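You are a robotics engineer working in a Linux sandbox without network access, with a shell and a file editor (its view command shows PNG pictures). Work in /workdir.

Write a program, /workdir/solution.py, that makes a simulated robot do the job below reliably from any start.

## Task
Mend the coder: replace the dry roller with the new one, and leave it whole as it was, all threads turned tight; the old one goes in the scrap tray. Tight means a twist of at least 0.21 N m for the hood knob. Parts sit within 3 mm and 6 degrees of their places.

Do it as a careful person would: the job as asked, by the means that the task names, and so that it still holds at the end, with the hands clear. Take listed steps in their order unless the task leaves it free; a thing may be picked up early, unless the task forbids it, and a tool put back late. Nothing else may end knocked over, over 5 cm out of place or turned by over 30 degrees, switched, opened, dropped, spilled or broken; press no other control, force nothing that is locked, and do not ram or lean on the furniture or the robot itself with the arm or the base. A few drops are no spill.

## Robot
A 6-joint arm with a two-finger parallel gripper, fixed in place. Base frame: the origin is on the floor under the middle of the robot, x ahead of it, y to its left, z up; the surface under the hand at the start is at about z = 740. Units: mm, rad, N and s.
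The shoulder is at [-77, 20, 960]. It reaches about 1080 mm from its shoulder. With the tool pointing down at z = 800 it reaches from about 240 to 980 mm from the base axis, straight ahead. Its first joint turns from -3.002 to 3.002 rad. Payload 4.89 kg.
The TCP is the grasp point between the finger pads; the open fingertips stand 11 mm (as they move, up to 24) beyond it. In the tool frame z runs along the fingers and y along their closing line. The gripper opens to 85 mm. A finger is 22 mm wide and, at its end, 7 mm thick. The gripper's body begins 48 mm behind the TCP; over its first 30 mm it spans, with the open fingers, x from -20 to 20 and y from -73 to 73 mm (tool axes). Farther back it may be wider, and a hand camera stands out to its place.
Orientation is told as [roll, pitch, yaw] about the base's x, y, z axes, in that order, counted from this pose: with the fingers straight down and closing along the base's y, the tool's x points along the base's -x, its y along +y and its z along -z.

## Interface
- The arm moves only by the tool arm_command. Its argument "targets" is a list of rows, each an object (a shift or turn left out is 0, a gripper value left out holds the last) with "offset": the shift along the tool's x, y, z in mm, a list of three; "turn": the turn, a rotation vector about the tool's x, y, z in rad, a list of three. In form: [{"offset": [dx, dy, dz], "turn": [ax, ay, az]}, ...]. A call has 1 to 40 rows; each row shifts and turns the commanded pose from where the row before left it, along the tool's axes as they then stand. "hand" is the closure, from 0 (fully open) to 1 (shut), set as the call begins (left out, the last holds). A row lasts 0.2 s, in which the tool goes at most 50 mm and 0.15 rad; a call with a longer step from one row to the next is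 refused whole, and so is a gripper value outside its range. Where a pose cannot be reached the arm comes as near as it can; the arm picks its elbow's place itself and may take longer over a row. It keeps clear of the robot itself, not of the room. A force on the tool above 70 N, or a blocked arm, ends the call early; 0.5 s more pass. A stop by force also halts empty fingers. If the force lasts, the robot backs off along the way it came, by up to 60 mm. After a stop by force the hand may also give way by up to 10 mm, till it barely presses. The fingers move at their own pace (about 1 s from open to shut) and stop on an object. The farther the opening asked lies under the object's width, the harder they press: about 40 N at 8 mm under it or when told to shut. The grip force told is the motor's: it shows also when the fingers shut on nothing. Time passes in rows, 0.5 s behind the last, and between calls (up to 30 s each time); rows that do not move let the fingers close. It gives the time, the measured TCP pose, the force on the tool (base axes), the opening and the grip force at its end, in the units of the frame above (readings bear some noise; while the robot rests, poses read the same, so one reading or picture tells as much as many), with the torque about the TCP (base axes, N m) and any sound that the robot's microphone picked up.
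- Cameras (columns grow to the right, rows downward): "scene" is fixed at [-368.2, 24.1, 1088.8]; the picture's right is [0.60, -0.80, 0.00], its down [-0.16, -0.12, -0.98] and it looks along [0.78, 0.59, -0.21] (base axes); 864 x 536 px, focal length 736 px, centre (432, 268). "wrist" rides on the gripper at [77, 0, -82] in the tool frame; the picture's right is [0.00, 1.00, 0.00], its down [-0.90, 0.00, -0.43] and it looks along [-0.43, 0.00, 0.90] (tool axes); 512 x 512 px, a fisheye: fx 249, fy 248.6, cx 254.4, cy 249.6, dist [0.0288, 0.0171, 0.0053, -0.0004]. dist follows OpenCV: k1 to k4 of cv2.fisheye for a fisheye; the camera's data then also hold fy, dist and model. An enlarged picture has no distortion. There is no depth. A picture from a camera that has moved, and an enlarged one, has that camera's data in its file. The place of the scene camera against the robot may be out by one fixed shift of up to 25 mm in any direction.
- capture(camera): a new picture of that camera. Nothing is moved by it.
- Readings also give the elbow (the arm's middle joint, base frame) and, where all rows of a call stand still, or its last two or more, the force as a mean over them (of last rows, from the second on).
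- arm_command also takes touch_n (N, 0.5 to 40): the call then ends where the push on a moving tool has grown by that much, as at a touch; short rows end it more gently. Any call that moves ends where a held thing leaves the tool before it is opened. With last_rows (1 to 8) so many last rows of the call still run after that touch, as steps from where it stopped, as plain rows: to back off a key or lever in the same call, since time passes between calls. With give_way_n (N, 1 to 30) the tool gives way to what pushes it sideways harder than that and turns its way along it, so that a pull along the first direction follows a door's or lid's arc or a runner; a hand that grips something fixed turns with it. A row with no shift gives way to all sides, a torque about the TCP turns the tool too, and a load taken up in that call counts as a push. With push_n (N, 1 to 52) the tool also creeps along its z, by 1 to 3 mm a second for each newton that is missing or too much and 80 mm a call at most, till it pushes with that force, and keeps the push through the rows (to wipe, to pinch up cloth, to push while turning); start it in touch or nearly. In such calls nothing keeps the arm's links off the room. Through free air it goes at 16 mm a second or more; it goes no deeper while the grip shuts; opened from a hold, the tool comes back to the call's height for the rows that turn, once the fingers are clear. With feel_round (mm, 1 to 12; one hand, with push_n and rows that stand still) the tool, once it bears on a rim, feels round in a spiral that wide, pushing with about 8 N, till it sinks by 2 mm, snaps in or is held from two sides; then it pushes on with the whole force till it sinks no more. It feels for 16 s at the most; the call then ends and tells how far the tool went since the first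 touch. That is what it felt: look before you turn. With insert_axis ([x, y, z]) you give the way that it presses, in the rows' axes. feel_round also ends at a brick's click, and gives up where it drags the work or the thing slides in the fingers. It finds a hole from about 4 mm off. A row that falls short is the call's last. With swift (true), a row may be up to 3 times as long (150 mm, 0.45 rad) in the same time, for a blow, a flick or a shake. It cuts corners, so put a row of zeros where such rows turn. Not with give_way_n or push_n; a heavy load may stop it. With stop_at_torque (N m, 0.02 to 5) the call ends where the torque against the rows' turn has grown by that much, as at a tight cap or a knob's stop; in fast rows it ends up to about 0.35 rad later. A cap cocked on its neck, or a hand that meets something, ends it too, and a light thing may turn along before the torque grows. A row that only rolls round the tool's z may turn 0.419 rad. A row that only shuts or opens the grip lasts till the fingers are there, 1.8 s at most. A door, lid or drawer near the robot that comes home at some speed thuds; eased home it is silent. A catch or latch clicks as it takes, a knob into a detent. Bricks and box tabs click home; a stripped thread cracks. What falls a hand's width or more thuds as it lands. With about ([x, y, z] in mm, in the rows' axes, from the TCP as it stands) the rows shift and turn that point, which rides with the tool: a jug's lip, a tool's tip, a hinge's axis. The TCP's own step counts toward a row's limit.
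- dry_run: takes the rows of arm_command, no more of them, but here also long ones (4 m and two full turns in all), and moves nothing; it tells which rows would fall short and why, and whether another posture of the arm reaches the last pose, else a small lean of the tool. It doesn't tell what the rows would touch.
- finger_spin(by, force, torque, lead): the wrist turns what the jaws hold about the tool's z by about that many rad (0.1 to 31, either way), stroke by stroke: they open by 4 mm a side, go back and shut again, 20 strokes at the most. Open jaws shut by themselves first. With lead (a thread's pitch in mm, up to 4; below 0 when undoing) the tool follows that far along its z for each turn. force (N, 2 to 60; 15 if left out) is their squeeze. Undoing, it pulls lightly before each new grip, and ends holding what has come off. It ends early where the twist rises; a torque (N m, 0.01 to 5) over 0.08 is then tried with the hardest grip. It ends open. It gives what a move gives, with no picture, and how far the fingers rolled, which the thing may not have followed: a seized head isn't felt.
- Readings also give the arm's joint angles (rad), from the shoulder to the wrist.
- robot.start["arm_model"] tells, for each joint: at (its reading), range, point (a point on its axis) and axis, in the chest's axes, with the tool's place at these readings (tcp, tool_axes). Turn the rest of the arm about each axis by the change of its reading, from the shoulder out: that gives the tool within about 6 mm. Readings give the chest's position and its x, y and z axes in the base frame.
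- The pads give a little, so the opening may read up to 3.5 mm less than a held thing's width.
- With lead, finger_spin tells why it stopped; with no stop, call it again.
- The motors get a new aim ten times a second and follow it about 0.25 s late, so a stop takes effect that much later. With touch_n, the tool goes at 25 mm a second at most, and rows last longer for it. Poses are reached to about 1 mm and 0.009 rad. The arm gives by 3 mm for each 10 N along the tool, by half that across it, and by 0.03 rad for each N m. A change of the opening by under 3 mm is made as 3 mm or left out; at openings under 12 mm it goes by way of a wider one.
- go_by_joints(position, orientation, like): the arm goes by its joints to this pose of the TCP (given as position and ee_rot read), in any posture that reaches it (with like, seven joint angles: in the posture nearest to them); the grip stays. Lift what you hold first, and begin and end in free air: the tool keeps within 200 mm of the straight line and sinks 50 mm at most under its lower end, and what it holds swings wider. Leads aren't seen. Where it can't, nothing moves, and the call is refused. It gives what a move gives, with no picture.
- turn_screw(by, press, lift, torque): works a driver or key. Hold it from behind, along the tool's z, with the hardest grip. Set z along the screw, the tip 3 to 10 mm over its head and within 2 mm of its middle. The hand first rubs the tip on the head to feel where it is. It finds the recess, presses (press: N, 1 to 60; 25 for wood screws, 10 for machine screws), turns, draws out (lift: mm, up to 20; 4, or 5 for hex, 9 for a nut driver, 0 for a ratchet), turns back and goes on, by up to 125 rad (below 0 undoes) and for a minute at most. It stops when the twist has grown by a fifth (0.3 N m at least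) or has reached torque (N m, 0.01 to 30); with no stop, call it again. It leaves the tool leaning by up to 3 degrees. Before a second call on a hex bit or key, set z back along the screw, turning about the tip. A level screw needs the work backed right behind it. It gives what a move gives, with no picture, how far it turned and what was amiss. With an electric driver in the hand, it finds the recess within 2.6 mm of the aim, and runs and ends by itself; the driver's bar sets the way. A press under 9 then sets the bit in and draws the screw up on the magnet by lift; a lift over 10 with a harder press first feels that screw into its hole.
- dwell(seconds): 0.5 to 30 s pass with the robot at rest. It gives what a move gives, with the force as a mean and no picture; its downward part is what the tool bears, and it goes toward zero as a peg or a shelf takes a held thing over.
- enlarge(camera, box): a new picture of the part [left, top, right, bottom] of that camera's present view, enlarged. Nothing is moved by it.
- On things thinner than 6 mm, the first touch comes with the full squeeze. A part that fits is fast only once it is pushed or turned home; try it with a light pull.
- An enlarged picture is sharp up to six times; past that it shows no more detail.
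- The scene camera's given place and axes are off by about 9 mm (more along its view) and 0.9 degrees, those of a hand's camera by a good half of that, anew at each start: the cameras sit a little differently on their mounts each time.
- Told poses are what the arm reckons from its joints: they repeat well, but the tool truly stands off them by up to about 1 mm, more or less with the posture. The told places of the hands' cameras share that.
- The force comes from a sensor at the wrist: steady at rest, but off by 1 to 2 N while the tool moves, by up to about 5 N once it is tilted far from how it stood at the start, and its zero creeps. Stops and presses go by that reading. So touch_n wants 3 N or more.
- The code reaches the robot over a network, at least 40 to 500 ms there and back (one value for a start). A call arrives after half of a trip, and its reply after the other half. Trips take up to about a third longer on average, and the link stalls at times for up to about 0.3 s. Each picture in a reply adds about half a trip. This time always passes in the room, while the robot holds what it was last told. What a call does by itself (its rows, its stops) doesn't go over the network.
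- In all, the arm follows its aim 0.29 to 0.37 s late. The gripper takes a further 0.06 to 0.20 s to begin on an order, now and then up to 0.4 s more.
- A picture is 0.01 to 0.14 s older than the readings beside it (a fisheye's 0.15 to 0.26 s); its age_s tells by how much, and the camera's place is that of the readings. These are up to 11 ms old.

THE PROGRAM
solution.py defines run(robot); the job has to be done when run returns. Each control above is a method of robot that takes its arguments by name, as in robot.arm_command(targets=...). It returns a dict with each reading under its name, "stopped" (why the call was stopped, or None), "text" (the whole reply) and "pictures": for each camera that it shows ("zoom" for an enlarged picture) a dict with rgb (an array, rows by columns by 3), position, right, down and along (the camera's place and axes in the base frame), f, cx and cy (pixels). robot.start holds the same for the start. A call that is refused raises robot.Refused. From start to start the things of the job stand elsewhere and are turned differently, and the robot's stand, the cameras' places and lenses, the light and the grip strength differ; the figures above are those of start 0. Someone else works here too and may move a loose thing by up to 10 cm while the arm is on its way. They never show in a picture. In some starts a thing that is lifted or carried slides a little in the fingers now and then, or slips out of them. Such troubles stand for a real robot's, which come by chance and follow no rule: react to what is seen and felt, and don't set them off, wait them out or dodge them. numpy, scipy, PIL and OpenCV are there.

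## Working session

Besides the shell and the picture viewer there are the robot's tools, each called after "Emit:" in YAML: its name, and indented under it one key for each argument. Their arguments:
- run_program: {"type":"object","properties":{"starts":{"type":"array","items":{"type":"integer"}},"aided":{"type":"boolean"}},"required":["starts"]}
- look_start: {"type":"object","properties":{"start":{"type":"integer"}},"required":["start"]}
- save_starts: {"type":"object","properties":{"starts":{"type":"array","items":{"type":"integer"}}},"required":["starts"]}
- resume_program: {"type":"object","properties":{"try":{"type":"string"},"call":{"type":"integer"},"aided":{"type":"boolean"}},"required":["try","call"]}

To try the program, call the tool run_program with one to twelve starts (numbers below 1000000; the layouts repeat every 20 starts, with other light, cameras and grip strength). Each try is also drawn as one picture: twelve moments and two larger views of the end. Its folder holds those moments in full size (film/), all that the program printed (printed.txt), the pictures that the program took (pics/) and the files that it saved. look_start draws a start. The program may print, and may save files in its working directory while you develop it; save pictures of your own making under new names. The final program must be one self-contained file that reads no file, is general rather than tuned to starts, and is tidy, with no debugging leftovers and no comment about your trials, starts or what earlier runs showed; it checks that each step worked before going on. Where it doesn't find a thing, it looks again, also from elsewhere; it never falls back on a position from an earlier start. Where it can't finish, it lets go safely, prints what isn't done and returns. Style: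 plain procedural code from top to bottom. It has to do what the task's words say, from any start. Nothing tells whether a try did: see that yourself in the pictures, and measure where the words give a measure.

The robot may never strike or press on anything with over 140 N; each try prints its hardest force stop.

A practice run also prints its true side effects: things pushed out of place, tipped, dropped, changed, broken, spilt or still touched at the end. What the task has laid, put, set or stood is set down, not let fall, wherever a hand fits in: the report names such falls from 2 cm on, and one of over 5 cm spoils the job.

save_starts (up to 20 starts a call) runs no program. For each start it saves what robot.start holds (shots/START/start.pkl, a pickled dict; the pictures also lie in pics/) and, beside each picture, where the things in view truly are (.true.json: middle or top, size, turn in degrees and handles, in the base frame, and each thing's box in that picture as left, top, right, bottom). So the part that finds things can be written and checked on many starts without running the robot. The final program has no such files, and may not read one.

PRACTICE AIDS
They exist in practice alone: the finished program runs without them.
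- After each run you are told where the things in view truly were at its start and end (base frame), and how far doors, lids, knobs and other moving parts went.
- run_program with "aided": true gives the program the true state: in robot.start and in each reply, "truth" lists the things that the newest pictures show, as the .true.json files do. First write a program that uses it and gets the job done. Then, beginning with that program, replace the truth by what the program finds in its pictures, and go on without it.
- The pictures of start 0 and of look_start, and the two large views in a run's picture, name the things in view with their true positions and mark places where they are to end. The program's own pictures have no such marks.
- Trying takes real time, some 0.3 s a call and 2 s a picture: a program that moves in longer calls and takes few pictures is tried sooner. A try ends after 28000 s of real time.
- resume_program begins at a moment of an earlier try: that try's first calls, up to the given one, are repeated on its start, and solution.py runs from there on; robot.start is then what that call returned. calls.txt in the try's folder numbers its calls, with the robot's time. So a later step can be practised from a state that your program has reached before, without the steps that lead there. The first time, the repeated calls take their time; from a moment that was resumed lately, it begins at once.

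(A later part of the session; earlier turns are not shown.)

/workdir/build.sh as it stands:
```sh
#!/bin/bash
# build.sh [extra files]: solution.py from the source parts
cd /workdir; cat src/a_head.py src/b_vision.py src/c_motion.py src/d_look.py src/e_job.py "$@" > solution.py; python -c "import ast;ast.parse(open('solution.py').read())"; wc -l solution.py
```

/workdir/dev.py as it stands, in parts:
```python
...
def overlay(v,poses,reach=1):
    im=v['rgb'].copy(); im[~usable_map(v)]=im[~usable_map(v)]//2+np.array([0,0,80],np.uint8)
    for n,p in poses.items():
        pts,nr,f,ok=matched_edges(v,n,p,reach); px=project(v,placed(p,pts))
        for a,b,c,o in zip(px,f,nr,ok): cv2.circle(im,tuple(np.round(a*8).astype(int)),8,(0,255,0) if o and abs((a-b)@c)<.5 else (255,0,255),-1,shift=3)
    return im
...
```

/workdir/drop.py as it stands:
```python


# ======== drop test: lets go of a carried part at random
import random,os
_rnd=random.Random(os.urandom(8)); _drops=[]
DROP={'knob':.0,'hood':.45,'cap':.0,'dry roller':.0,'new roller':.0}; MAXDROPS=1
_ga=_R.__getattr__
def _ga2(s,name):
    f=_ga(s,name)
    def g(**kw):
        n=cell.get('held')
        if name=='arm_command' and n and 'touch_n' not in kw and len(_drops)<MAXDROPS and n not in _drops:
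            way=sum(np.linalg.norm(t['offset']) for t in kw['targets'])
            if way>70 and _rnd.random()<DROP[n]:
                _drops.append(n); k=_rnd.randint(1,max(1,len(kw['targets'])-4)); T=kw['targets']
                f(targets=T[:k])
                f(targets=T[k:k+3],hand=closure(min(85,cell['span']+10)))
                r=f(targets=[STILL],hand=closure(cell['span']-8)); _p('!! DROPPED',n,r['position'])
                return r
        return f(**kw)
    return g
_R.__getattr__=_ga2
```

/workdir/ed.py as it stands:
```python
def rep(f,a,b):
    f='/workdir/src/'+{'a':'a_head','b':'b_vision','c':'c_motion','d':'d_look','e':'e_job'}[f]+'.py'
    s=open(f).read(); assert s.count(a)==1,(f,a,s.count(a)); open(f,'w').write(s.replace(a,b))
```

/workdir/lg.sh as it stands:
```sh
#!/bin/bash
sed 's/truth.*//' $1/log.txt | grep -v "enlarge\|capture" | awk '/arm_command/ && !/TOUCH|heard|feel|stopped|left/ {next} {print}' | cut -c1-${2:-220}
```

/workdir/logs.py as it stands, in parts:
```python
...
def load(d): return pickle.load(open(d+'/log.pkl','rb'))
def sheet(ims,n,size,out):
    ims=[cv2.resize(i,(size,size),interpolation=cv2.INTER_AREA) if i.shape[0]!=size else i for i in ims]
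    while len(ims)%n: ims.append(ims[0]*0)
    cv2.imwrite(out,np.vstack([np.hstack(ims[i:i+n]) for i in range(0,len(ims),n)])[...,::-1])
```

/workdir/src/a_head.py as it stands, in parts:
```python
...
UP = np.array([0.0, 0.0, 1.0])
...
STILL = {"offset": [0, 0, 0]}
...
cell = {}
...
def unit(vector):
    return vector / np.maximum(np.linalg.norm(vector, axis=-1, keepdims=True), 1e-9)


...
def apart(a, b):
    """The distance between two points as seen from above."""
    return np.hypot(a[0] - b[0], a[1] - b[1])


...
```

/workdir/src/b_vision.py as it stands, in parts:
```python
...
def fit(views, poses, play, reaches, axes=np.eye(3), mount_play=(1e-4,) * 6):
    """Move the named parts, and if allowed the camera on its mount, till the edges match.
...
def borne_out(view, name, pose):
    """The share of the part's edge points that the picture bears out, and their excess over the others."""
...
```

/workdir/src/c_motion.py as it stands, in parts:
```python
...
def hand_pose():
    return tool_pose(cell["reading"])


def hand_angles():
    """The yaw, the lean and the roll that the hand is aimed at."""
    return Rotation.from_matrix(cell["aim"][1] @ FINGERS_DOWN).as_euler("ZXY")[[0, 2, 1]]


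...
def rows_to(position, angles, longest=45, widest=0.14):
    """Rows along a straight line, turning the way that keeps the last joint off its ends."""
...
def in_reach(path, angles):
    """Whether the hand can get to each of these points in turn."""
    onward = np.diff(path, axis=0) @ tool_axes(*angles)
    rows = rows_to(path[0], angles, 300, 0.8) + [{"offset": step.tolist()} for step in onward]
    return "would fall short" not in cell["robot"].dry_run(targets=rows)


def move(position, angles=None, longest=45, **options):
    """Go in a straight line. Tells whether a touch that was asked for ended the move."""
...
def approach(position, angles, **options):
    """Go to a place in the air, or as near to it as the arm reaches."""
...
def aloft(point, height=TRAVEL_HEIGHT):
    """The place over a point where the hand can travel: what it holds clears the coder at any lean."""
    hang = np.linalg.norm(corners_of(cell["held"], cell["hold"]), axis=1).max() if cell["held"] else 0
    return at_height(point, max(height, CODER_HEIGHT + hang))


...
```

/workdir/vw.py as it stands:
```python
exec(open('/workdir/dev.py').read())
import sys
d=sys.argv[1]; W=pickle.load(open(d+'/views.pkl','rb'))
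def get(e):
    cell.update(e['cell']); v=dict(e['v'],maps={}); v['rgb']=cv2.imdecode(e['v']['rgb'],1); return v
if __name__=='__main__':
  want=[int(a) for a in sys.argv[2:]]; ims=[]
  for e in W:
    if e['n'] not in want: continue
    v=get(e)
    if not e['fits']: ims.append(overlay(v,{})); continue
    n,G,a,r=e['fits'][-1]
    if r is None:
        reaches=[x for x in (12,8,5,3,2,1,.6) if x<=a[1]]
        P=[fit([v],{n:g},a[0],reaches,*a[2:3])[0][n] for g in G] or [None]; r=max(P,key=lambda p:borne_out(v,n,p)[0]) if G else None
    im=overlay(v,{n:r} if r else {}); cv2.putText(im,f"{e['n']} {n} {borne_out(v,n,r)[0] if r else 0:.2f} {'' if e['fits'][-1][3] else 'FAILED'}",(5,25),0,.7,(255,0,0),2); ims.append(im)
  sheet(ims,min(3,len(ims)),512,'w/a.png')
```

```bash
cd /workdir && ./lg.sh runs/025_start44 200 | grep -v "dry_run" | tail -90 | head -60; grep -n "arm_command" runs/025_start44/log.txt | tail -5 | cut -c1-200
```

```text
   fit 163 hood 1 from [702.5 243.9 769.7][-143.1   90.6  -89.8] -> [703.8 245.6 769.6][-142.1   90.6  -89.8] 0.84 0.1s
locate hood
   patches -> [[627.0, 382.0, 782.0], [661.0, 784.0, 782.0]]
   fit 174 hood 16 from [623.4 381.4 768.1][40. 90. 90.] -> [625.2 382.  768.1][43.2 90.  90. ] 1.00 0.4s
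   patches -> [[620.0, 385.0, 782.0]]
   fit 178 hood 16 from [623.1 382.9 768.1][ 40.  90. -90.] -> [624.4 381.4 768.1][43.3 90.  90. ] 0.99 0.4s
hood_from_all_sides [624.4 381.4 768.1][43.3 90.  90. ]
VOTE 189 [623.9 381.3 769.7][ 43.3  90.2 -89.8] [([625.0, 382.0, 768.0], -47.0, 90)]
take hood [623.9 381.3 769.7][ 43.3  90.2 -89.8]
   choose_grip -> [-3.96,-0.55,0.00]
   fit 194 hood 1 from [623.9 381.3 769.7][ 43.3  90.2 -89.8] -> [624.9 380.1 769.6][ 43.5  90.2 -89.8] 1.00 0.0s
   fit 196 hood 1 from [623.9 381.3 769.7][ 43.3  90.2 -89.8] -> [625.2 379.9 769.7][ 43.6  90.2 -89.8] 0.97 0.0s
   fit 198 hood 1 from [623.9 381.3 769.7][ 43.3  90.2 -89.8] -> [625.2 379.7 769.6][ 43.7  90.2 -89.8] 0.88 0.1s
      205 arm_command {'hand': 0.0} t 492.5 [530.7, 437.9, 941.1] [-0.005, 0.244, 1.763] F [0.37, -0.61, 1.0] T [0.13, 0.0, 0.04] w 84.7 j7 -1.127 ['heard: thud']
locate hood
      207 arm_command {'hand': 0.0} t 494.9 [531.5, 433.2, 925.1] [0.004, 0.005, 2.48] F [-0.01, 0.15, 0.46] T [0.04, 0.02, 0.03] w 84.7 j7 -1.946 ['heard: thud, thud']
   patches -> [[662.0, 786.0, 782.0]]
   fit 209 hood 16 from [676.3 861.2 768.1][-100.   90.   90.] -> None  0.2s
   fit 209 hood 40 from [671.  806.4 795.5][-121.   151.7   13.7] -> None  0.7s
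   patches -> [[383.0, 749.0, 782.0], [514.0, 830.0, 782.0], [508.0, 826.0, 782.0]]
   fit 213 hood 16 from [382.7 775.9 796.1][-160.   90.  180.] -> None  0.5s
   fit 214 hood 16 from [503.5 853.  770.1][-170.  180.    0.] -> None  0.5s
   fit 215 hood 16 from [499.9 851.9 770.1][-170.  180.    0.] -> None  0.4s
   fit 213 hood 40 from [381.4 758.9 806.9][-153.5   79.7  -21.7] -> None  0.7s
   fit 214 hood 40 from [511.5 845.8 792.1][-161.6   92.7  -62.6] -> None  0.9s
   fit 215 hood 40 from [512.7 844.1 792.1][-161.6   92.7  -62.6] -> None  0.6s
   patches -> [[389.0, 748.0, 782.0], [485.0, 829.0, 782.0]]
   fit 219 hood 16 from [365.8 785.8 770.1][-40.   0.   0.] -> None  0.4s
   fit 220 hood 16 from [465.1 873.7 768.1][-150.   90.   90.] -> None  0.3s
   fit 219 hood 40 from [403.6 760.  807.8][-134.1   74.8  145.5] -> None  0.6s
   fit 220 hood 40 from [502.8 817.  804.2][-79.3 138.3 154.7] -> None  0.6s
   patches -> [[370.0, 749.0, 782.0], [539.0, 830.0, 782.0]]
   fit 224 hood 16 from [384.9 745.5 770.1][100. 180.   0.] -> None  0.4s
   fit 225 hood 16 from [556.7 883.2 770.1][-160.  180.    0.] -> None  0.4s
   fit 224 hood 40 from [366.2 762.4 807.1][  12.1   74.  -140.8] -> None  0.6s
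   fit 225 hood 40 from [527.8 787.  801.9][165.5 105.1 -53.4] -> None  0.6s
   patches -> [[662.0, 787.0, 782.0]]
   fit 229 hood 16 from [670.5 817.4 770.1][ 80. 180.   0.] -> None  0.4s
   fit 229 hood 40 from [646.1 750.5 790.5][-90.1 149.3 -66.2] -> None  0.6s
   patches -> [[388.0, 748.0, 782.0], [486.0, 825.0, 782.0]]
   fit 237 hood 16 from [361.  792.8 768.1][-130.   90.   90.] -> None  0.4s
   fit 238 hood 16 from [467.3 868.8 768.1][-150.   90.   90.] -> None  0.4s
   fit 237 hood 40 from [382.1 766.1 793.5][ -1.2  27.5 131. ] -> None  0.6s
   fit 238 hood 40 from [505.6 817.2 804.2][-79.3 138.3 154.7] -> None  0.6s
   patches -> [[546.0, 813.0, 782.0]]
   fit 242 hood 16 from [579.5 836.7 770.1][ 10. 180.   0.] -> None  0.4s
   fit 242 hood 40 from [546.4 813.9 805.8][-8.6 45.8 23.1] -> None  0.8s
   patches -> [[386.0, 745.0, 782.0]]
   fit 246 hood 16 from [383.1 741.  770.1][140.   0.   0.] -> None  0.2s
   fit 246 hood 40 from [402.2 742.4 804.2][-79.3 138.3 154.7] -> None  0.7s
   patches -> []
!! locate the hood is nowhere to be seen
locate hood
!! locate the arm does not reach that far
locate hood
!! locate the arm does not reach that far
locate hood
!! locate the arm does not reach that far
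locate hood
!! locate the arm does not reach that far
286:      227 arm_command {'hand': 0.0} t 572.7 [488.3, 339.5, 1051.1] [0.0, 0.0, 2.48] F [1.1, -0.23, 0.28] T [-0.04, 0.1, 0.03] w 84.7 j7 -2.058 
296:      235 arm_command {'hand': 0.0} t 582.6 [691.3, 581.3, 1049.2] [-0.004, 0.002, 2.489] F [-0.28, -0.47, 0.87] T [-0.03, 0.04, 0.04] w 84.7 j7 -1.901 
305:      240 arm_command {'hand': 0.0} t 604.0 [163.2, 676.1, 1050.9] [0.0, 0.002, 2.489] F [-0.39, -0.21, -0.17] T [0.1, 0.02, 0.02] w 84.7 j7 -1.265 
311:      244 arm_command {'hand': 0.0} t 616.4 [767.1, 342.3, 1050.1] [0.003, 0.0, 2.482] F [1.25, -0.37, 0.13] T [0.03, 0.12, 0.03] w 84.7 j7 -2.203 
321:      252 arm_command {'hand': 0.0} t 627.4 [147.0, 198.8, 1052.6] [0.003, 0.002, 2.482] F [-0.52, -0.49, 0.37] T [0.08, 0.04, 0.01] w 84.7 j7 -1.988 
```

```bash
cd /workdir && sed -n 315,345p runs/025_start44/log.txt | sed 's/truth.*//' | cut -c1-200; sed -n 248,258p runs/025_start44/calls.txt | cut -c1-200; cat > exp3.py <<'EOF'

def run(robot):
    start = robot.start
    print(start.keys())
    r=robot.arm_command(targets=[STILL]); print(r['text'])
    cell.update({"robot": robot, "reading": r, "bench": 740.0, "held": None,'pivot':np.array([-77,20,960.])})
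    cell["aim"] = hand_pose()
    for yaw in (1.57,2.48,.67):
        rows=rows_to(np.array([484,560,1050.]),(yaw,0),300,.8)
        print(robot.dry_run(targets=rows))
EOF
./build.sh exp3.py
```

```text
   fit 246 hood 16 from [383.1 741.  770.1][140.   0.   0.] -> None  0.2s
   fit 246 hood 40 from [402.2 742.4 804.2][-79.3 138.3 154.7] -> None  0.7s
      247 dry_run short
      248 dry_run short
      249 dry_run short
      250 dry_run short
      252 arm_command {'hand': 0.0} t 627.4 [147.0, 198.8, 1052.6] [0.003, 0.002, 2.482] F [-0.52, -0.49, 0.37] T [0.08, 0.04, 0.01] w 84.7 j7 -1.988 
      253 capture  
   patches -> []
!! locate the hood is nowhere to be seen
locate hood
      254 dry_run short
      255 dry_run short
      256 dry_run short
      257 dry_run short
      258 dry_run short
      259 dry_run short
      260 dry_run short
      261 dry_run short
!! locate the arm does not reach that far
locate hood
      262 dry_run short
      263 dry_run short
      264 dry_run short
      265 dry_run short
      266 dry_run short
      267 dry_run short
      268 dry_run short
      269 dry_run short
!! locate the arm does not reach that far
locate hood
248 623.1 s dry_run
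249 623.2 s dry_run
250 623.2 s dry_run
251 623.3 s dry_run
252 627.4 s arm_command
253 627.5 s capture
254 627.7 s dry_run
255 627.8 s dry_run
256 627.9 s dry_run
257 627.9 s dry_run
258 628.0 s dry_run
1201 solution.py
```

Emit:
resume_program:
  try: "025_start44"
  call: 252

```text
start 44: the program ran to its end; ended at 629 s after 4 calls; force stops 0; side effects: coder hood on the floor; coder hood was dropped, not set down; picture: runs/026_start44/film.png
truly, at the start (base frame, mm): new roller middle [506.0, 512.0, 756.0], turned -119.0 degrees; amber hood middle [484.0, 620.0, 806.0], turned 0.0 degrees; hood knob middle [520.0, 620.0, 848.0], turned 0.0 degrees; scrap tray top [214.0, 710.0, 744.0], turned 20.0 degrees
truly, at the end (base frame, mm): new roller middle [501.0, 521.0, 756.0], turned -110.0 degrees; red retaining cap middle [478.0, 620.0, 822.0], turned 0.0 degrees; hood knob middle [394.0, 475.0, 752.0], turned 69.0 degrees; dry roller middle [478.0, 620.0, 798.0], turned 0.0 degrees; scrap tray top [214.0, 710.0, 744.0], turned 20.0 degrees
dict_keys(['stopped', 'text', 'time', 'position', 'ee_rot', 'ft_force', 'mean force', 'torque', 'gripper_width', 'grasp_force', 'joint angles', 'elbow', "joints allow a turn about the tool's z of", 'chest position', 'chest axes', 'pictures', 'arm_model'])
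time: 628.3
position: [147.4, 198.7, 1052.4]
ee_rot: [0.003, 0.0, 2.482]
ft_force: [0.4, -0.3, 0.8]
mean force: [0.43, -0.38, 0.55]
torque: [0.07, 0.03, 0.02]
gripper_width: 84.7
grasp_force: 0.1
joint angles: [0.494, -0.841, 0.0, 2.279, 1.436, 1.573, -1.988]
elbow: [-222.0, -143.9, 1243.0]
joints allow a turn about the tool's z of: [5.061, -1.047]
chest position: [0.1, -0.1, 960.0]
chest axes: [[1.0, 0.0, 0.0], [0.0, 1.0, 0.0], [0.0, 0.0, 1.0]]
{'stopped': None, 'text': "would fall short: row 1, 2 (row 1: the arm would meet the robot's body; short by 242.0 mm and 0.454 rad; another posture of the arm reaches the last pose)", 'would fall short': "row 1, 2 (row 1: the arm would meet the robot's body; short by 242.0 mm and 0.454 rad; another posture of the arm reaches the last pose)", 'pictures': {}}
{'stopped': None, 'text': "would fall short: row 1, 2 (row 1: the arm would meet the robot's body; short by 242.0 mm and 0.0 rad; another posture of the arm reaches the last pose)", 'would fall short': "row 1, 2 (row 1: the arm would meet the robot's body; short by 242.0 mm and 0.0 rad; another posture of the arm reaches the last pose)", 'pictures': {}}
{'stopped': None, 'text': "would fall short: row 1, 2, 3 (row 1: the arm would meet the robot's body; short by 159.0 mm and 0.593 rad; another posture of the arm reaches the last pose)", 'would fall short': "row 1, 2, 3 (row 1: the arm would meet the robot's body; short by 159.0 mm and 0.593 rad; another posture of the arm reaches the last pose)", 'pictures': {}}
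```

```bash
cd /workdir && cat > t29.py <<'EOF'
import sys,glob; A=sys.argv[1:]; sys.argv=['','runs/020_start13']
exec(open('vw.py').read().split("if __name__")[0]); exec(open('src/c_motion.py').read()); exec(open('src/d_look.py').read())
import re
TURNS=Rotation.from_euler("XZ", list(itertools.product(range(0, 360, 90), (0, 180))), degrees=True).as_matrix()
ims=[];M=[]
for d in sorted(glob.glob('runs/'+A[0]+'_*')):
    W=pickle.load(open(d+'/views.pkl','rb')); L=open(d+'/log.txt').read().split('\n')
    for i,l in enumerate(L):
        if not l.startswith('hood_from_all_sides'): continue
        n0=max(int(m.group(1)) for m in (re.match(r'\s+(\d+) ',x) for x in L[max(0,i-30):i]) if m)
        E=[e for e in W if e['n']>n0][:3]; V3=[get(e) for e in E]
        num=[float(x) for x in re.findall(r'-?\d+\.?\d*',l)]
        p=np.array(num[:3]),Rotation.from_euler('ZYZ',num[3:6],degrees=True).as_matrix()
        P=[fit(V3,{'hood':(p[0],p[1]@T_)},(5,5,5,.1,.1,.15),(8,5,3,2,1,.6))[0]['hood'] for T_ in TURNS]
        S=np.array([[max(borne_out(v,'hood',q)[1],-300) for v in V3] for q in P]); s=S.sum(1); b=s.argmax()
        S2=np.array([[max(borne_out(v,'hood',fit([v],{'hood':q},(2,2,.2,.005,.005,.02),(3,2,1,.6))[0]['hood'])[1],-300) for v in V3] for q in P]); s2=S2.sum(1)
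        m=s[b]-np.delete(s,b).max(), s2[b]-np.delete(s2,b).max(); M.append(m)
        print(d[5:],n0,S[b],S2[b],m)
        if S[b].min()<-100 and len(ims)<6: ims+= [overlay(v,{'hood':P[b]}) for v in V3]
print(np.percentile(M,[0,10,50],axis=0)); sheet(ims,3,480,'w/a.png')
EOF
python t29.py 025
```

```text
025_start28 53 [113  92 194] [127  98 198] (np.int64(225), np.int64(212))
025_start28 94 [157 148 177] [169 135 182] (np.int64(115), np.int64(80))
025_start28 129 [193   4 178] [183  15 170] (np.int64(58), np.int64(26))
025_start28 163 [ -4 179 198] [  6 196 200] (np.int64(44), np.int64(47))
025_start28 198 [ 10 199 213] [188 205 211] (np.int64(92), np.int64(114))
025_start28 233 [-42 178 209] [165 208 208] (np.int64(156), np.int64(282))
025_start34 53 [-142   -3  184] [ 41  88 187] (np.int64(163), np.int64(218))
025_start34 88 [-110  203  191] [160 215 201] (np.int64(251), np.int64(381))
025_start34 127 [ 22 -81 171] [245 -47 238] (np.int64(228), np.int64(294))
025_start34 161 [  70 -170  171] [211 -15 180] (np.int64(77), np.int64(159))
025_start34 183 [  55 -219  117] [203  11 125] (np.int64(58), np.int64(-85))
025_start34 219 [-55  63   7] [-12 132 -15] (np.int64(310), np.int64(-180))
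025_start34 254 [ -2 -11 173] [240 241 231] (np.int64(73), np.int64(15))
025_start36 54 [  1  55 223] [ 58  74 224] (np.int64(206), np.int64(238))
025_start36 87 [189 184 243] [192 186 256] (np.int64(130), np.int64(132))
025_start36 122 [201 229 144] [212 240 153] (np.int64(47), np.int64(68))
025_start36 157 [211 181 212] [210 178 208] (np.int64(346), np.int64(320))
025_start36 192 [139 165 239] [189 181 230] (np.int64(287), np.int64(323))
025_start36 226 [220 190 183] [215 189 185] (np.int64(209), np.int64(194))
025_start38 53 [188 154 221] [178 141 221] (np.int64(203), np.int64(191))
025_start38 87 [189  69 165] [186  85 178] (np.int64(70), np.int64(48))
025_start38 122 [185  33 182] [175  56 177] (np.int64(1), np.int64(-24))
025_start38 157 [218 -44 171] [210 -30 193] (np.int64(147), np.int64(110))
025_start38 192 [119  22 205] [171  98 219] (np.int64(109), np.int64(123))
025_start38 227 [181 -13 181] [191  52 207] (np.int64(62), np.int64(151))
025_start41 53 [ 21 164 203] [123 158 206] (np.int64(217), np.int64(247))
025_start41 87 [ 30 106 121] [153  88 113] (np.int64(264), np.int64(210))
025_start41 124 [ 86 112 181] [201 150 181] (np.int64(112), np.int64(134))
025_start41 159 [ 32 191 102] [ 35 199 119] (np.int64(99), np.int64(122))
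025_start41 194 [100 160 202] [165 159 213] (np.int64(266), np.int64(294))
025_start41 230 [ 15 197 219] [ 78 211 206] (np.int64(166), np.int64(80))
025_start44 62 [ -72 -226  214] [ 28 157 205] (np.int64(158), np.int64(157))
025_start44 96 [167 -60 -46] [194 -12 -10] (np.int64(42), np.int64(-50))
025_start44 143 [-227   46  212] [208 182 215] (np.int64(35), np.int64(66))
025_start44 178 [-205  144  137] [190 211 162] (np.int64(107), np.int64(45))
[[   1.  -180. ]
 [  45.2   -8.4]
 [ 130.   132. ]]
```

```bash
cd /workdir && cat > e13.py <<'EOF'
from ed import rep
rep('a','''CODER_HEIGHT = 115      # of the bare stud, with some air
''','''CODER_HEIGHT = 115      # of the bare stud, with some air
NEAREST = 350           # to the robot's middle that the hand hovers
''')
rep('c','''    outward = unit((position - cell["pivot"]) * [1, 1, 0])
    for nearer in (0, 30, 60, 100, 150, 220, 300, -100):
        if in_reach([position - nearer * outward], angles):
            return move(position - nearer * outward, angles, **options)
''','''    outward, distance = unit((position - cell["pivot"]) * [1, 1, 0]), apart(position, cell["pivot"])
    for nearer in (0, 30, 60, 100, 150, 220, 300, -100):
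        goal = position - min(nearer, distance - NEAREST) * outward
        if in_reach([goal], angles):
            return move(goal, angles, **options)
''')
rep('c','''        approach(aloft(cell["aim"][0]), hand_angles())
''','''        move(cell["aim"][0] + UP * min(40, aloft(cell["aim"][0])[2] - cell["aim"][0][2]))
        approach(aloft(cell["aim"][0]), hand_angles())
''') if 0 else None
rep('d','''(0, -280), (320, 60), (-320, 60), (280, -280), (-280, -280)]''','''(-280, -280), (0, -280), (280, -280), (320, 60), (-320, 60)]''')
EOF
python e13.py && sed -i "s/^DROP=.*/DROP={'knob':.25,'hood':.25,'cap':.25,'dry roller':.3,'new roller':.25}; MAXDROPS=3/" drop.py && ./build.sh harness.py drop.py
```

```text
1278 solution.py
```

Emit:
run_program:
  starts: [50,51,52,53,54,55,56,57,58,59,60,61]
  aided: true

```text
start 50: the program ran to its end; ended at 1040 s after 510 calls; force stops 0; side effects: none; picture: runs/027_start50/film.png
truly, at the start (base frame, mm): new roller middle [765.0, -112.0, 756.0], turned -52.0 degrees; amber hood middle [670.0, 166.0, 806.0], turned -90.0 degrees; hood knob middle [670.0, 130.0, 848.0], turned -90.0 degrees; dry roller middle [670.0, 172.0, 798.0], turned -90.0 degrees; scrap tray top [679.0, 477.0, 744.0], turned -67.0 degrees
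truly, at the end (base frame, mm): new roller middle [670.0, 172.0, 798.0], turned 97.0 degrees; amber hood middle [670.0, 165.0, 806.0], turned -90.0 degrees; hood knob middle [670.0, 130.0, 848.0], turned 172.0 degrees; dry roller middle [677.0, 475.0, 760.0], turned 23.0 degrees; scrap tray top [679.0, 477.0, 744.0], turned -67.0 degrees; leaflet middle [911.0, 207.0, 873.0], turned -99.0 degrees; scrap tray middle [679.0, 477.0, 755.0], turned -67.0 degrees
Trying again: the knob slipped out of the fingers.
Trying again: the knob does not lie as it did.
Trying again: the knob does not lie as it did.
Trying again: the knob does not lie as it did.
Trying again: the knob does not lie as it did.
Trying again: the knob does not lie as it did.
Trying again: the arm stopped short (None).
Trying again: the new roller slipped out of the fingers.
Trying again: the cap slipped out of the fingers.
Trying again: the hood does not lie as it did.
Trying again: the knob needs a new grip.
Trying again: the knob needs a new grip.
The coder is mended.

start 51: the program ran to its end; ended at 1765 s after 1267 calls; force stops 0; side effects: coder knob on the floor; coder leaflet is still touched; picture: runs/027_start51/film.png
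truly, at the start (base frame, mm): new roller middle [551.0, 101.0, 756.0], turned -109.0 degrees; amber hood middle [710.0, 238.0, 806.0], turned -45.0 degrees; hood knob middle [735.0, 212.0, 848.0], turned -45.0 degrees; dry roller middle [706.0, 242.0, 798.0], turned -45.0 degrees; scrap tray top [477.0, 264.0, 744.0], turned -85.0 degrees; scrap tray middle [477.0, 264.0, 755.0], turned -85.0 degrees
truly, at the end (base frame, mm): new roller middle [705.0, 242.0, 798.0], turned 85.0 degrees; amber hood middle [710.0, 238.0, 806.0], turned -45.0 degrees; dry roller middle [479.0, 265.0, 762.0], turned 5.0 degrees; scrap tray top [477.0, 264.0, 744.0], turned -85.0 degrees; leaflet middle [995.0, 375.0, 874.0], turned -45.0 degrees
Trying again: the hood slipped out of the fingers.
Trying again: there is no room on the bench for the hood.
Trying again: the dry roller slipped out of the fingers.
Trying again: the knob slipped out of the fingers.
Trying again: the knob is nowhere to be seen.
Trying again: the knob is out of reach.
Trying again: the knob is out of reach.
Trying again: the knob is nowhere to be seen.
Trying again: the knob does not lie as it did.
Trying again: the knob does not lie as it did.
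Trying again: the knob is nowhere to be seen.
Trying again: the knob does not lie as it did.
Trying again: the hand touched something on its way to the knob.
Not done: screw the knob tight.

start 52: the program ran to its end; ended at 1027 s after 374 calls; force stops 0; side effects: none; picture: runs/027_start52/film.png
truly, at the start (base frame, mm): new roller middle [258.0, 737.0, 756.0], turned -81.0 degrees; amber hood middle [434.0, 670.0, 806.0], turned 0.0 degrees; hood knob middle [470.0, 670.0, 848.0], turned 0.0 degrees; scrap tray top [139.0, 712.0, 744.0], turned 7.0 degrees
truly, at the end (base frame, mm): amber hood middle [434.0, 670.0, 806.0], turned 0.0 degrees; hood knob middle [470.0, 670.0, 848.0], turned 98.0 degrees; dry roller middle [140.0, 712.0, 760.0], turned 97.0 degrees; scrap tray top [139.0, 712.0, 744.0], turned 7.0 degrees; leaflet middle [379.0, 938.0, 873.0], turned 1.0 degrees; scrap tray middle [139.0, 712.0, 755.0], turned 7.0 degrees
Trying again: the hood slipped out of the fingers.
Trying again: the cap slipped out of the fingers.
Trying again: the new roller slipped out of the fingers.
The coder is mended.

start 53: the program ran to its end; ended at 1123 s after 408 calls; force stops 0; side effects: none; picture: runs/027_start53/film.png
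truly, at the start (base frame, mm): new roller middle [786.0, 89.0, 756.0], turned -51.0 degrees; amber hood middle [675.0, 273.0, 806.0], turned -45.0 degrees; hood knob middle [700.0, 247.0, 848.0], turned -45.0 degrees; scrap tray top [462.0, 382.0, 744.0], turned -42.0 degrees; scrap tray middle [462.0, 382.0, 755.0], turned -42.0 degrees
truly, at the end (base frame, mm): amber hood middle [675.0, 273.0, 806.0], turned -45.0 degrees; hood knob middle [700.0, 247.0, 848.0], turned 39.0 degrees; dry roller middle [462.0, 381.0, 760.0], turned 49.0 degrees; scrap tray top [463.0, 382.0, 744.0], turned -42.0 degrees; leaflet middle [897.0, 464.0, 873.0], turned -45.0 degrees; scrap tray middle [463.0, 382.0, 755.0], turned -42.0 degrees
Trying again: the hood slipped out of the fingers.
Trying again: the cap slipped out of the fingers.
Trying again: the new roller slipped out of the fingers.
Trying again: the cap needs a new grip.
Trying again: the arm stopped short (None).
Trying again: the cap does not lie as it did.
Trying again: the cap needs a new grip.
The coder is mended.

start 54: the program ran to its end; ended at 896 s after 370 calls; force stops 0; side effects: none; picture: runs/027_start54/film.png
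truly, at the start (base frame, mm): new roller middle [682.0, -596.0, 756.0], turned -3.0 degrees; amber hood middle [670.0, -434.0, 806.0], turned -90.0 degrees; hood knob middle [670.0, -470.0, 848.0], turned -90.0 degrees; scrap tray top [513.0, -249.0, 744.0], turned -86.0 degrees
truly, at the end (base frame, mm): amber hood middle [670.0, -435.0, 806.0], turned -90.0 degrees; hood knob middle [670.0, -470.0, 848.0], turned -47.0 degrees; dry roller middle [513.0, -249.0, 760.0], turned -178.0 degrees; scrap tray top [513.0, -249.0, 744.0], turned -86.0 degrees; leaflet middle [894.0, -543.0, 873.0], turned -80.0 degrees; scrap tray middle [513.0, -249.0, 755.0], turned -86.0 degrees
Trying again: the hood slipped out of the fingers.
Trying again: the dry roller slipped out of the fingers.
Trying again: the new roller slipped out of the fingers.
The coder is mended.

start 55: the program ran to its end; ended at 951 s after 428 calls; force stops 0; side effects: none; picture: runs/027_start55/film.png
truly, at the start (base frame, mm): new roller middle [437.0, -528.0, 756.0], turned 79.0 degrees; amber hood middle [620.0, -334.0, 806.0], turned -90.0 degrees; hood knob middle [620.0, -370.0, 848.0], turned -90.0 degrees; scrap tray top [597.0, -42.0, 744.0], turned -96.0 degrees; scrap tray middle [597.0, -42.0, 755.0], turned -96.0 degrees
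truly, at the end (base frame, mm): amber hood middle [620.0, -334.0, 806.0], turned -90.0 degrees; hood knob middle [620.0, -370.0, 848.0], turned -91.0 degrees; dry roller middle [598.0, -43.0, 760.0], turned 171.0 degrees; scrap tray top [597.0, -42.0, 744.0], turned -96.0 degrees; leaflet middle [837.0, -395.0, 873.0], turned -102.0 degrees; scrap tray middle [597.0, -42.0, 755.0], turned -96.0 degrees
Trying again: the arm stopped short (None).
Trying again: the hood slipped out of the fingers.
Trying again: the cap slipped out of the fingers.
Trying again: the dry roller slipped out of the fingers.
Trying again: the new roller does not lie as it did.
Trying again: the cap needs a new grip.
The coder is mended.

start 56: the program ran to its end; ended at 914 s after 386 calls; force stops 0; side effects: none; picture: runs/027_start56/film.png
truly, at the start (base frame, mm): new roller middle [374.0, -456.0, 756.0], turned -72.0 degrees; amber hood middle [620.0, -484.0, 806.0], turned -90.0 degrees; red retaining cap middle [620.0, -478.0, 822.0], turned -90.0 degrees; hood knob middle [620.0, -520.0, 848.0], turned -90.0 degrees; dry roller middle [620.0, -478.0, 798.0], turned -90.0 degrees; scrap tray top [643.0, -192.0, 744.0], turned -80.0 degrees
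truly, at the end (base frame, mm): new roller middle [620.0, -478.0, 798.0], turned -160.0 degrees; amber hood middle [620.0, -484.0, 806.0], turned -90.0 degrees; red retaining cap middle [620.0, -478.0, 822.0], turned -34.0 degrees; hood knob middle [620.0, -520.0, 848.0], turned -64.0 degrees; dry roller middle [643.0, -192.0, 760.0], turned -170.0 degrees; scrap tray top [643.0, -192.0, 744.0], turned -80.0 degrees; leaflet middle [871.0, -453.0, 873.0], turned -89.0 degrees; scrap tray middle [643.0, -192.0, 755.0], turned -80.0 degrees
Trying again: the knob slipped out of the fingers.
Trying again: the cap slipped out of the fingers.
Trying again: the dry roller slipped out of the fingers.
Trying again: the knob does not lie as it did.
Trying again: the knob needs a new grip.
Trying again: the knob needs a new grip.
The coder is mended.

start 57: the program ran to its end; ended at 1337 s after 598 calls; force stops 0; side effects: none; picture: runs/027_start57/film.png
truly, at the start (base frame, mm): new roller middle [602.0, 819.0, 756.0], turned 71.0 degrees; amber hood middle [334.0, 770.0, 806.0], turned 0.0 degrees; hood knob middle [370.0, 770.0, 848.0], turned 0.0 degrees; scrap tray top [102.0, 815.0, 744.0], turned -8.0 degrees
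truly, at the end (base frame, mm): amber hood middle [334.0, 770.0, 806.0], turned 0.0 degrees; hood knob middle [370.0, 770.0, 848.0], turned -105.0 degrees; dry roller middle [103.0, 814.0, 760.0], turned 82.0 degrees; scrap tray top [102.0, 815.0, 744.0], turned -8.0 degrees; leaflet middle [410.0, 1021.0, 873.0], turned -3.0 degrees; scrap tray middle [102.0, 815.0, 755.0], turned -8.0 degrees
Trying again: the hood slipped out of the fingers.
Trying again: the new roller needs a new grip.
Trying again: the new roller slipped out of the fingers.
Trying again: the hood needs a new grip.
Trying again: the hood needs a new grip.
Trying again: the knob needs a new grip.
Trying again: the knob slipped out of the fingers.
Trying again: the knob needs a new grip.
The coder is mended.

start 58: the program ran to its end; ended at 746 s after 446 calls; force stops 0; side effects: dry roller was dropped, not set down; picture: runs/027_start58/film.png
truly, at the start (base frame, mm): new roller middle [453.0, -479.0, 756.0], turned 54.0 degrees; amber hood middle [620.0, -334.0, 806.0], turned -90.0 degrees; hood knob middle [620.0, -370.0, 848.0], turned -90.0 degrees; scrap tray top [546.0, -103.0, 744.0], turned -117.0 degrees; scrap tray middle [546.0, -103.0, 755.0], turned -117.0 degrees
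truly, at the end (base frame, mm): new roller middle [453.0, -479.0, 756.0], turned 54.0 degrees; amber hood middle [382.0, -379.0, 770.0], turned -90.0 degrees; red retaining cap middle [425.0, -372.0, 747.0], turned -62.0 degrees; hood knob middle [484.0, -302.0, 752.0], turned 32.0 degrees; dry roller middle [555.0, -131.0, 760.0], turned -8.0 degrees; scrap tray top [547.0, -103.0, 744.0], turned -117.0 degrees; scrap tray middle [547.0, -103.0, 755.0], turned -117.0 degrees; leaflet middle [887.0, -304.0, 873.0], turned -87.0 degrees
Trying again: the hood does not lie as it did.
Trying again: the hood slipped out of the fingers.
Trying again: the cap slipped out of the fingers.
Trying again: the dry roller slipped out of the fingers.
Trying again: the hand touched something on its way to the dry roller.
Trying again: the dry roller does not lie as it did.
Trying again: the arm stopped short (None).
Trying again: the dry roller does not lie as it did.
Trying again: the dry roller does not lie as it did.
Trying again: the hand touched something on its way to the dry roller.
Trying again: the hand touched something on its way to the dry roller.
Trying again: the arm stopped short (None).
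Trying again: the hand touched something on its way to the dry roller.
Not done: put the dry roller into the scrap tray; put the new roller on; press the cap on; put the hood on; screw the knob tight.

start 59: the program ran to its end; ended at 1317 s after 648 calls; force stops 0; side effects: none; picture: runs/027_start59/film.png
truly, at the start (base frame, mm): new roller middle [248.0, -639.0, 756.0], turned -86.0 degrees; amber hood middle [379.0, -639.0, 806.0], turned -135.0 degrees; hood knob middle [354.0, -665.0, 848.0], turned -135.0 degrees; scrap tray top [632.0, -502.0, 744.0], turned -170.0 degrees
truly, at the end (base frame, mm): amber hood middle [379.0, -639.0, 806.0], turned -135.0 degrees; hood knob middle [354.0, -665.0, 848.0], turned 142.0 degrees; dry roller middle [632.0, -502.0, 760.0], turned -80.0 degrees; scrap tray top [632.0, -502.0, 744.0], turned -170.0 degrees; leaflet middle [510.0, -849.0, 873.0], turned -144.0 degrees; scrap tray middle [632.0, -502.0, 755.0], turned -170.0 degrees
Trying again: the cap slipped out of the fingers.
Trying again: the hood does not lie as it did.
Trying again: the hood slipped out of the fingers.
Trying again: the hood needs a new grip.
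Trying again: the hood needs a new grip.
Trying again: the knob needs a new grip.
Trying again: the knob slipped out of the fingers.
Trying again: the knob needs a new grip.
Trying again: the knob does not lie as it did.
Trying again: the knob is out of reach.
The coder is mended.

start 60: the program ran to its end; ended at 955 s after 365 calls; force stops 0; side effects: none; picture: runs/027_start60/film.png
truly, at the start (base frame, mm): new roller middle [535.0, 526.0, 756.0], turned 106.0 degrees; amber hood middle [384.0, 620.0, 806.0], turned 0.0 degrees; hood knob middle [420.0, 620.0, 848.0], turned 0.0 degrees; dry roller middle [378.0, 620.0, 798.0], turned 0.0 degrees; scrap tray top [65.0, 576.0, 744.0], turned 38.0 degrees; scrap tray middle [65.0, 576.0, 755.0], turned 38.0 degrees
truly, at the end (base frame, mm): new roller middle [378.0, 620.0, 798.0], turned 7.0 degrees; amber hood middle [384.0, 620.0, 806.0], turned 0.0 degrees; hood knob middle [420.0, 620.0, 848.0], turned 79.0 degrees; dry roller middle [65.0, 575.0, 760.0], turned 129.0 degrees; scrap tray top [65.0, 576.0, 744.0], turned 38.0 degrees; leaflet middle [410.0, 856.0, 873.0], turned 2.0 degrees; scrap tray middle [65.0, 576.0, 755.0], turned 38.0 degrees
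Trying again: the hood slipped out of the fingers.
Trying again: the hood needs a new grip.
The coder is mended.

start 61: the program ran to its end; ended at 1187 s after 509 calls; force stops 0; side effects: none; picture: runs/027_start61/film.png
truly, at the start (base frame, mm): new roller middle [591.0, 330.0, 756.0], turned 138.0 degrees; amber hood middle [675.0, 344.0, 806.0], turned -45.0 degrees; hood knob middle [700.0, 318.0, 848.0], turned -45.0 degrees; scrap tray top [450.0, 385.0, 744.0], turned -21.0 degrees
truly, at the end (base frame, mm): amber hood middle [674.0, 344.0, 806.0], turned -45.0 degrees; hood knob middle [700.0, 318.0, 848.0], turned -64.0 degrees; dry roller middle [450.0, 385.0, 760.0], turned -110.0 degrees; scrap tray top [450.0, 385.0, 744.0], turned -21.0 degrees; leaflet middle [865.0, 470.0, 873.0], turned -51.0 degrees; scrap tray middle [450.0, 385.0, 755.0], turned -21.0 degrees
Trying again: the knob slipped out of the fingers.
Trying again: the hood slipped out of the fingers.
Trying again: the dry roller slipped out of the fingers.
Trying again: the hood needs a new grip.
Trying again: the hood needs a new grip.
Trying again: the knob does not lie as it did.
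Trying again: the knob needs a new grip.
Trying again: the knob needs a new grip.
The coder is mended.
```

```bash
cd /workdir && for s in 50 53 55 58; do echo == $s; grep -n -B4 "stopped short" runs/027_start$s/log.txt | sed 's/truth.*//' | grep -v '!! take_off\|!! put_on\|!! scrap' | cut -c1-230 | head -14; done
```

```text
== 50
240-   fit 140 knob 4 from [523.5 158.8 747.1][ -9.5 175.9 -20.4] -> [524.3 158.4 739.6][-177.6    4.1    5.9] 0.75 1.8s
241-   hold True [-3.9  0.2 26.9] lean 17.4
242-      141 arm_command {'hand': 0.34} t 379.2 [517.9, 159.3, 766.2] [0.004, 0.372, 3.016] F [0.4, -0.04, -0.31] T [0.01, 0.07, -0.01] w 56.7 j7 -2.932 
243-      143 arm_command {} t 381.1 [610.7, 147.3, 894.3] [0.004, 0.372, 3.016] F [0.34, -0.25, -1.09] T [0.03, 0.03, 0.03] w 56.7 j7 -2.974 
244:!! lower_onto the arm stopped short (None)
245:!! park the arm stopped short (None)
== 53
392-   fit 262 cap 2 from [504.8 105.7 752.9][142.9  81.6   0. ] -> [504.7 105.5 749. ][143.1  82.6  -0.1] 0.96 0.1s
393-   hold True [-2.3 -0.  22.9] lean 108.6
394-      263 arm_command {'hand': 0.46} t 696.2 [511.3, 100.9, 769.7] [0.0, 0.452, -0.647] F [-1.7, -0.11, 0.13] T [0.03, -0.24, -0.06] w 45.9 j7 0.422 
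395-      265 arm_command {} t 698.9 [445.8, 149.5, 901.5] [0.003, 0.447, -0.647] F [-1.84, 0.26, 0.74] T [0.01, -0.17, -0.04] w 45.9 j7 0.499 
396:!! lower_onto the arm stopped short (None)
397:!! park the arm stopped short (None)
== 55
58-      43 enlarge [172, 231, 339, 398] 
59-   fit 43 knob 4 from [ 481.8 -318.7  908.1][-128.1   -0.2    0.2] -> [ 482.  -318.8  908.3][-128.1   -0.3    0.4] 1.00 0.2s
60-   hold True [ 0.4  0.4 17. ] lean 0.0
61-      44 arm_command {'touch_n': 4} t 252.5 [481.7, -318.2, 878.7] [0.003, 0.0, 2.159] F [0.0, 0.1, -0.5] T [-0.03, 0.01, 0.01] w 32.4 j7 -3.06 ['out of reach, approached as far as the arm can: row 6 (row 6: joint 6 at its end 
62:!! lower_onto the arm stopped short (None)
63:!! park the arm stopped short (None)
== 58
461-      291 dry_run short
462-      292 dry_run short
463-      294 arm_command {'hand': 0.0} t 564.7 [603.9, -591.5, 1049.4] [0.002, 0.002, 1.126] F [0.4, 0.7, 0.4] T [-0.11, 0.05, 0.0] w 85.1 j7 -2.121 
464-      295 arm_command {'hand': 0.0} t 566.8 [642.4, -600.0, 1048.5] [0.002, 0.002, 1.822] F [0.31, 0.75, 0.43] T [-0.12, 0.04, 0.0] w 85.1 j7 -2.784 
465:!! locate the arm stopped short (None)
--
684-      420 dry_run short
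685-      421 dry_run short
686-      423 arm_command {'hand': 0.0} t 717.4 [603.3, -589.2, 1051.2] [0.004, 0.005, 1.134] F [0.1, 1.4, 0.5] T [-0.22, 0.01, -0.02] w 85.1 j7 -2.128 
687-      424 arm_command {'hand': 0.0} t 719.5 [641.2, -598.2, 1050.9] [0.004, 0.003, 1.831] F [-0.07, 1.04, 0.67] T [-0.18, 0.01, 0.0] w 85.1 j7 -2.791 
688:!! locate the arm stopped short (None)
```

```bash
cd /workdir && for s in 50 58 59; do echo == $s; grep -n -B14 "take the hood does not lie" runs/027_start$s/log.txt | sed "s/truth.*\(('amber[^)]*)\).*/\1/" | cut -c1-200 | head -16; done
```

```text
== 50
566-put_on hood
567-locate hood
568-      359 arm_command {'hand': 0.0} t 660.6 [573.1, -59.7, 924.7] [0.003, 0.0, 0.007] F [-0.56, 0.26, 0.24] T [-0.01, -0.01, 0.01] w 85.3 j7 -0.386 
569-      360 enlarge [166, 128, 342, 304] ('amber hoo', [572.0, -59.0, 770.0], -90.0, 0)
570-   fit 360 hood 1 from [573.3 -59.5 770. ][-89.6   0.   -0. ] -> [573.1 -59.3 770.1][-89.7  -0.   -0. ] 1.00 0.2s
571-take hood [573.1 -59.3 770.1][-89.7  -0.   -0. ]
572-      361 capture  ('amber hoo', [572.0, -59.0, 770.0], -90.0, 0)
573-   choose_grip -> [-1.57,0,-0.00]
574-      363 arm_command {'hand': 0.06} t 664.6 [573.3, -59.6, 924.8] [0.004, 0.0, -1.564] F [-0.09, -0.09, 0.66] T [0.04, 0.05, -0.01] w 80.0 j7 1.187 
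575-      364 arm_command {'touch_n': 4} t 668.5 [573.5, -59.6, 852.3] [0.002, 0.0, -1.564] F [0.1, -0.26, 0.68] T [0.07, 0.06, 0.01] w 80.0 j7 1.187 
576-      365 enlarge [132, 123, 373, 365] ('amber hoo', [609.0, -8.0, 770.0], -94.0, 0)
577-   fit 365 hood 1 from [573.1 -59.3 770.1][-89.7  -0.   -0. ] -> None  0.1s
578-   fit 365 hood 1 from [573.1 -59.3 770.1][-89.7  -0.   -0. ] -> None  0.1s
579-   fit 365 hood 1 from [573.1 -59.3 770.1][-89.7  -0.   -0. ] -> None  0.1s
580:!! take the hood does not lie as it did
== 58
76-      54 capture  ('amber hoo', [620.0, -334.0, 806.0], -90.0, 0)
77-   choose_grip -> [-1.57,0]
78-      55 arm_command {'hand': 0.06} t 258.8 [621.0, -335.0, 926.0] [0.002, -0.002, -1.571] F [-0.03, 0.68, 0.38] T [-0.1, 0.01, 0.0] w 80.3 j7 0.826 
79-      56 arm_command {'touch_n': 4} t 261.5 [621.1, -334.9, 887.4] [0.002, -0.002, -1.571] F [-0.14, 0.68, 0.88] T [-0.12, -0.06, 0.01] w 80.3 j7 0.826 
80-      57 enlarge [133, 125, 377, 368] ('amber hoo', [620.0, -334.0, 806.0], -90.0, 0)
81-   fit 57 hood 1 from [ 621.1 -334.6  806.1][-90.3   0.   -0. ] -> [ 620.2 -333.8  806.2][-90.1   0.   -0. ] 0.82 0.0s
82-      58 arm_command {'touch_n': 4} t 264.0 [620.4, -334.6, 853.9] [0.002, -0.002, -1.571] F [0.04, 0.69, 0.83] T [-0.1, 0.01, 0.01] w 80.3 j7 0.826 
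83-      59 capture  ('amber hoo', [620.0, -334.0, 806.0], -90.0, 0)
84-   fit 59 hood 1 from [ 620.2 -333.8  806.2][-90.1   0.   -0. ] -> [ 620.5 -334.9  806.3][-90.1   0.   -0. ] 0.80 0.0s
85-      60 arm_command {'touch_n': 4} t 266.7 [620.8, -334.8, 817.9] [-0.004, 0.002, -1.578] F [-0.35, 0.8, 0.94] T [-0.1, 0.05, 0.01] w 80.3 j7 0.833 
86-      61 capture  ('amber hoo', [620.0, -334.0, 806.0], -90.0, 0)
87-   fit 61 hood 1 from [ 620.5 -334.9  806.3][-90.1   0.   -0. ] -> None  0.0s
88-   fit 61 hood 1 from [ 620.5 -334.9  806.3][-90.1   0.   -0. ] -> None  0.0s
89-   fit 61 hood 1 from [ 620.5 -334.9  806.3][-90.1   0.   -0. ] -> None  0.0s
90:!! take the hood does not lie as it did
== 59
341-put_on hood
342-locate hood
343-      235 arm_command {'hand': 0.0} t 530.4 [449.0, -415.4, 924.6] [0.0, 0.002, -0.768] F [0.24, -0.06, -0.27] T [0.06, 0.04, 0.0] w 85.2 j7 -0.288 
344-      236 enlarge [167, 130, 344, 307] ('amber hoo', [449.0, -415.0, 770.0], -135.0, 0)
345-   fit 236 hood 1 from [ 449.5 -415.   770.4][-134.5    0.    -0. ] -> [ 449.2 -415.3  770.5][-134.   -0.   -0.] 0.99 0.5s
346-take hood [ 449.2 -415.3  770.5][-134.   -0.   -0.]
347-      237 capture  ('amber hoo', [449.0, -415.0, 770.0], -135.0, 0)
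348-   choose_grip -> [-2.34,0,-0.00]
349-      239 arm_command {'hand': 0.06} t 534.9 [448.9, -415.2, 924.6] [0.001, -0.002, -2.335] F [0.37, -0.24, -0.34] T [0.0, 0.07, 0.02] w 80.0 j7 1.279 
350-      240 arm_command {'touch_n': 4} t 539.1 [448.8, -415.2, 852.2] [0.001, -0.001, -2.342] F [0.35, -0.03, 0.5] T [0.01, 0.05, 0.03] w 80.0 j7 1.288 
351-      241 enlarge [134, 129, 376, 372] ('amber hoo', [419.0, -471.0, 770.0], -135.0, 0)
352-   fit 241 hood 1 from [ 449.2 -415.3  770.5][-134.   -0.   -0.] -> None  0.3s
353-   fit 241 hood 1 from [ 449.2 -415.3  770.5][-134.   -0.   -0.] -> None  0.2s
354-   fit 241 hood 1 from [ 449.2 -415.3  770.5][-134.   -0.   -0.] -> None  0.2s
355:!! take the hood does not lie as it did
```

```bash
cd /workdir && python vw.py runs/027_start58 57 59 61; grep -h -A3 "touch_n': 4} t [0-9.]* \[[-0-9.]*, [-0-9.]*, 81[78]\.[0-9]\]" runs/027_*/log.txt | grep "fit.*hood" | awk '{print $NF, $(NF-1)}' | sort | uniq -c | head -40
```

```text
      1 0.0s 0.78
      2 0.0s 0.86
      3 0.0s None
      1 0.1s 0.85
      2 0.1s 0.93
      1 0.1s 0.96
      1 0.1s None
      2 0.2s 0.78
      1 0.2s 0.79
      1 0.2s 1.00
      1 0.2s None
      1 0.3s 0.79
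      1 0.3s 0.82
      1 0.3s 0.89
      1 0.3s 0.90
      1 0.3s 0.97
      1 0.3s None
      1 0.4s 0.79
      3 0.4s None
      1 0.5s 0.82
      1 0.5s 0.88
```

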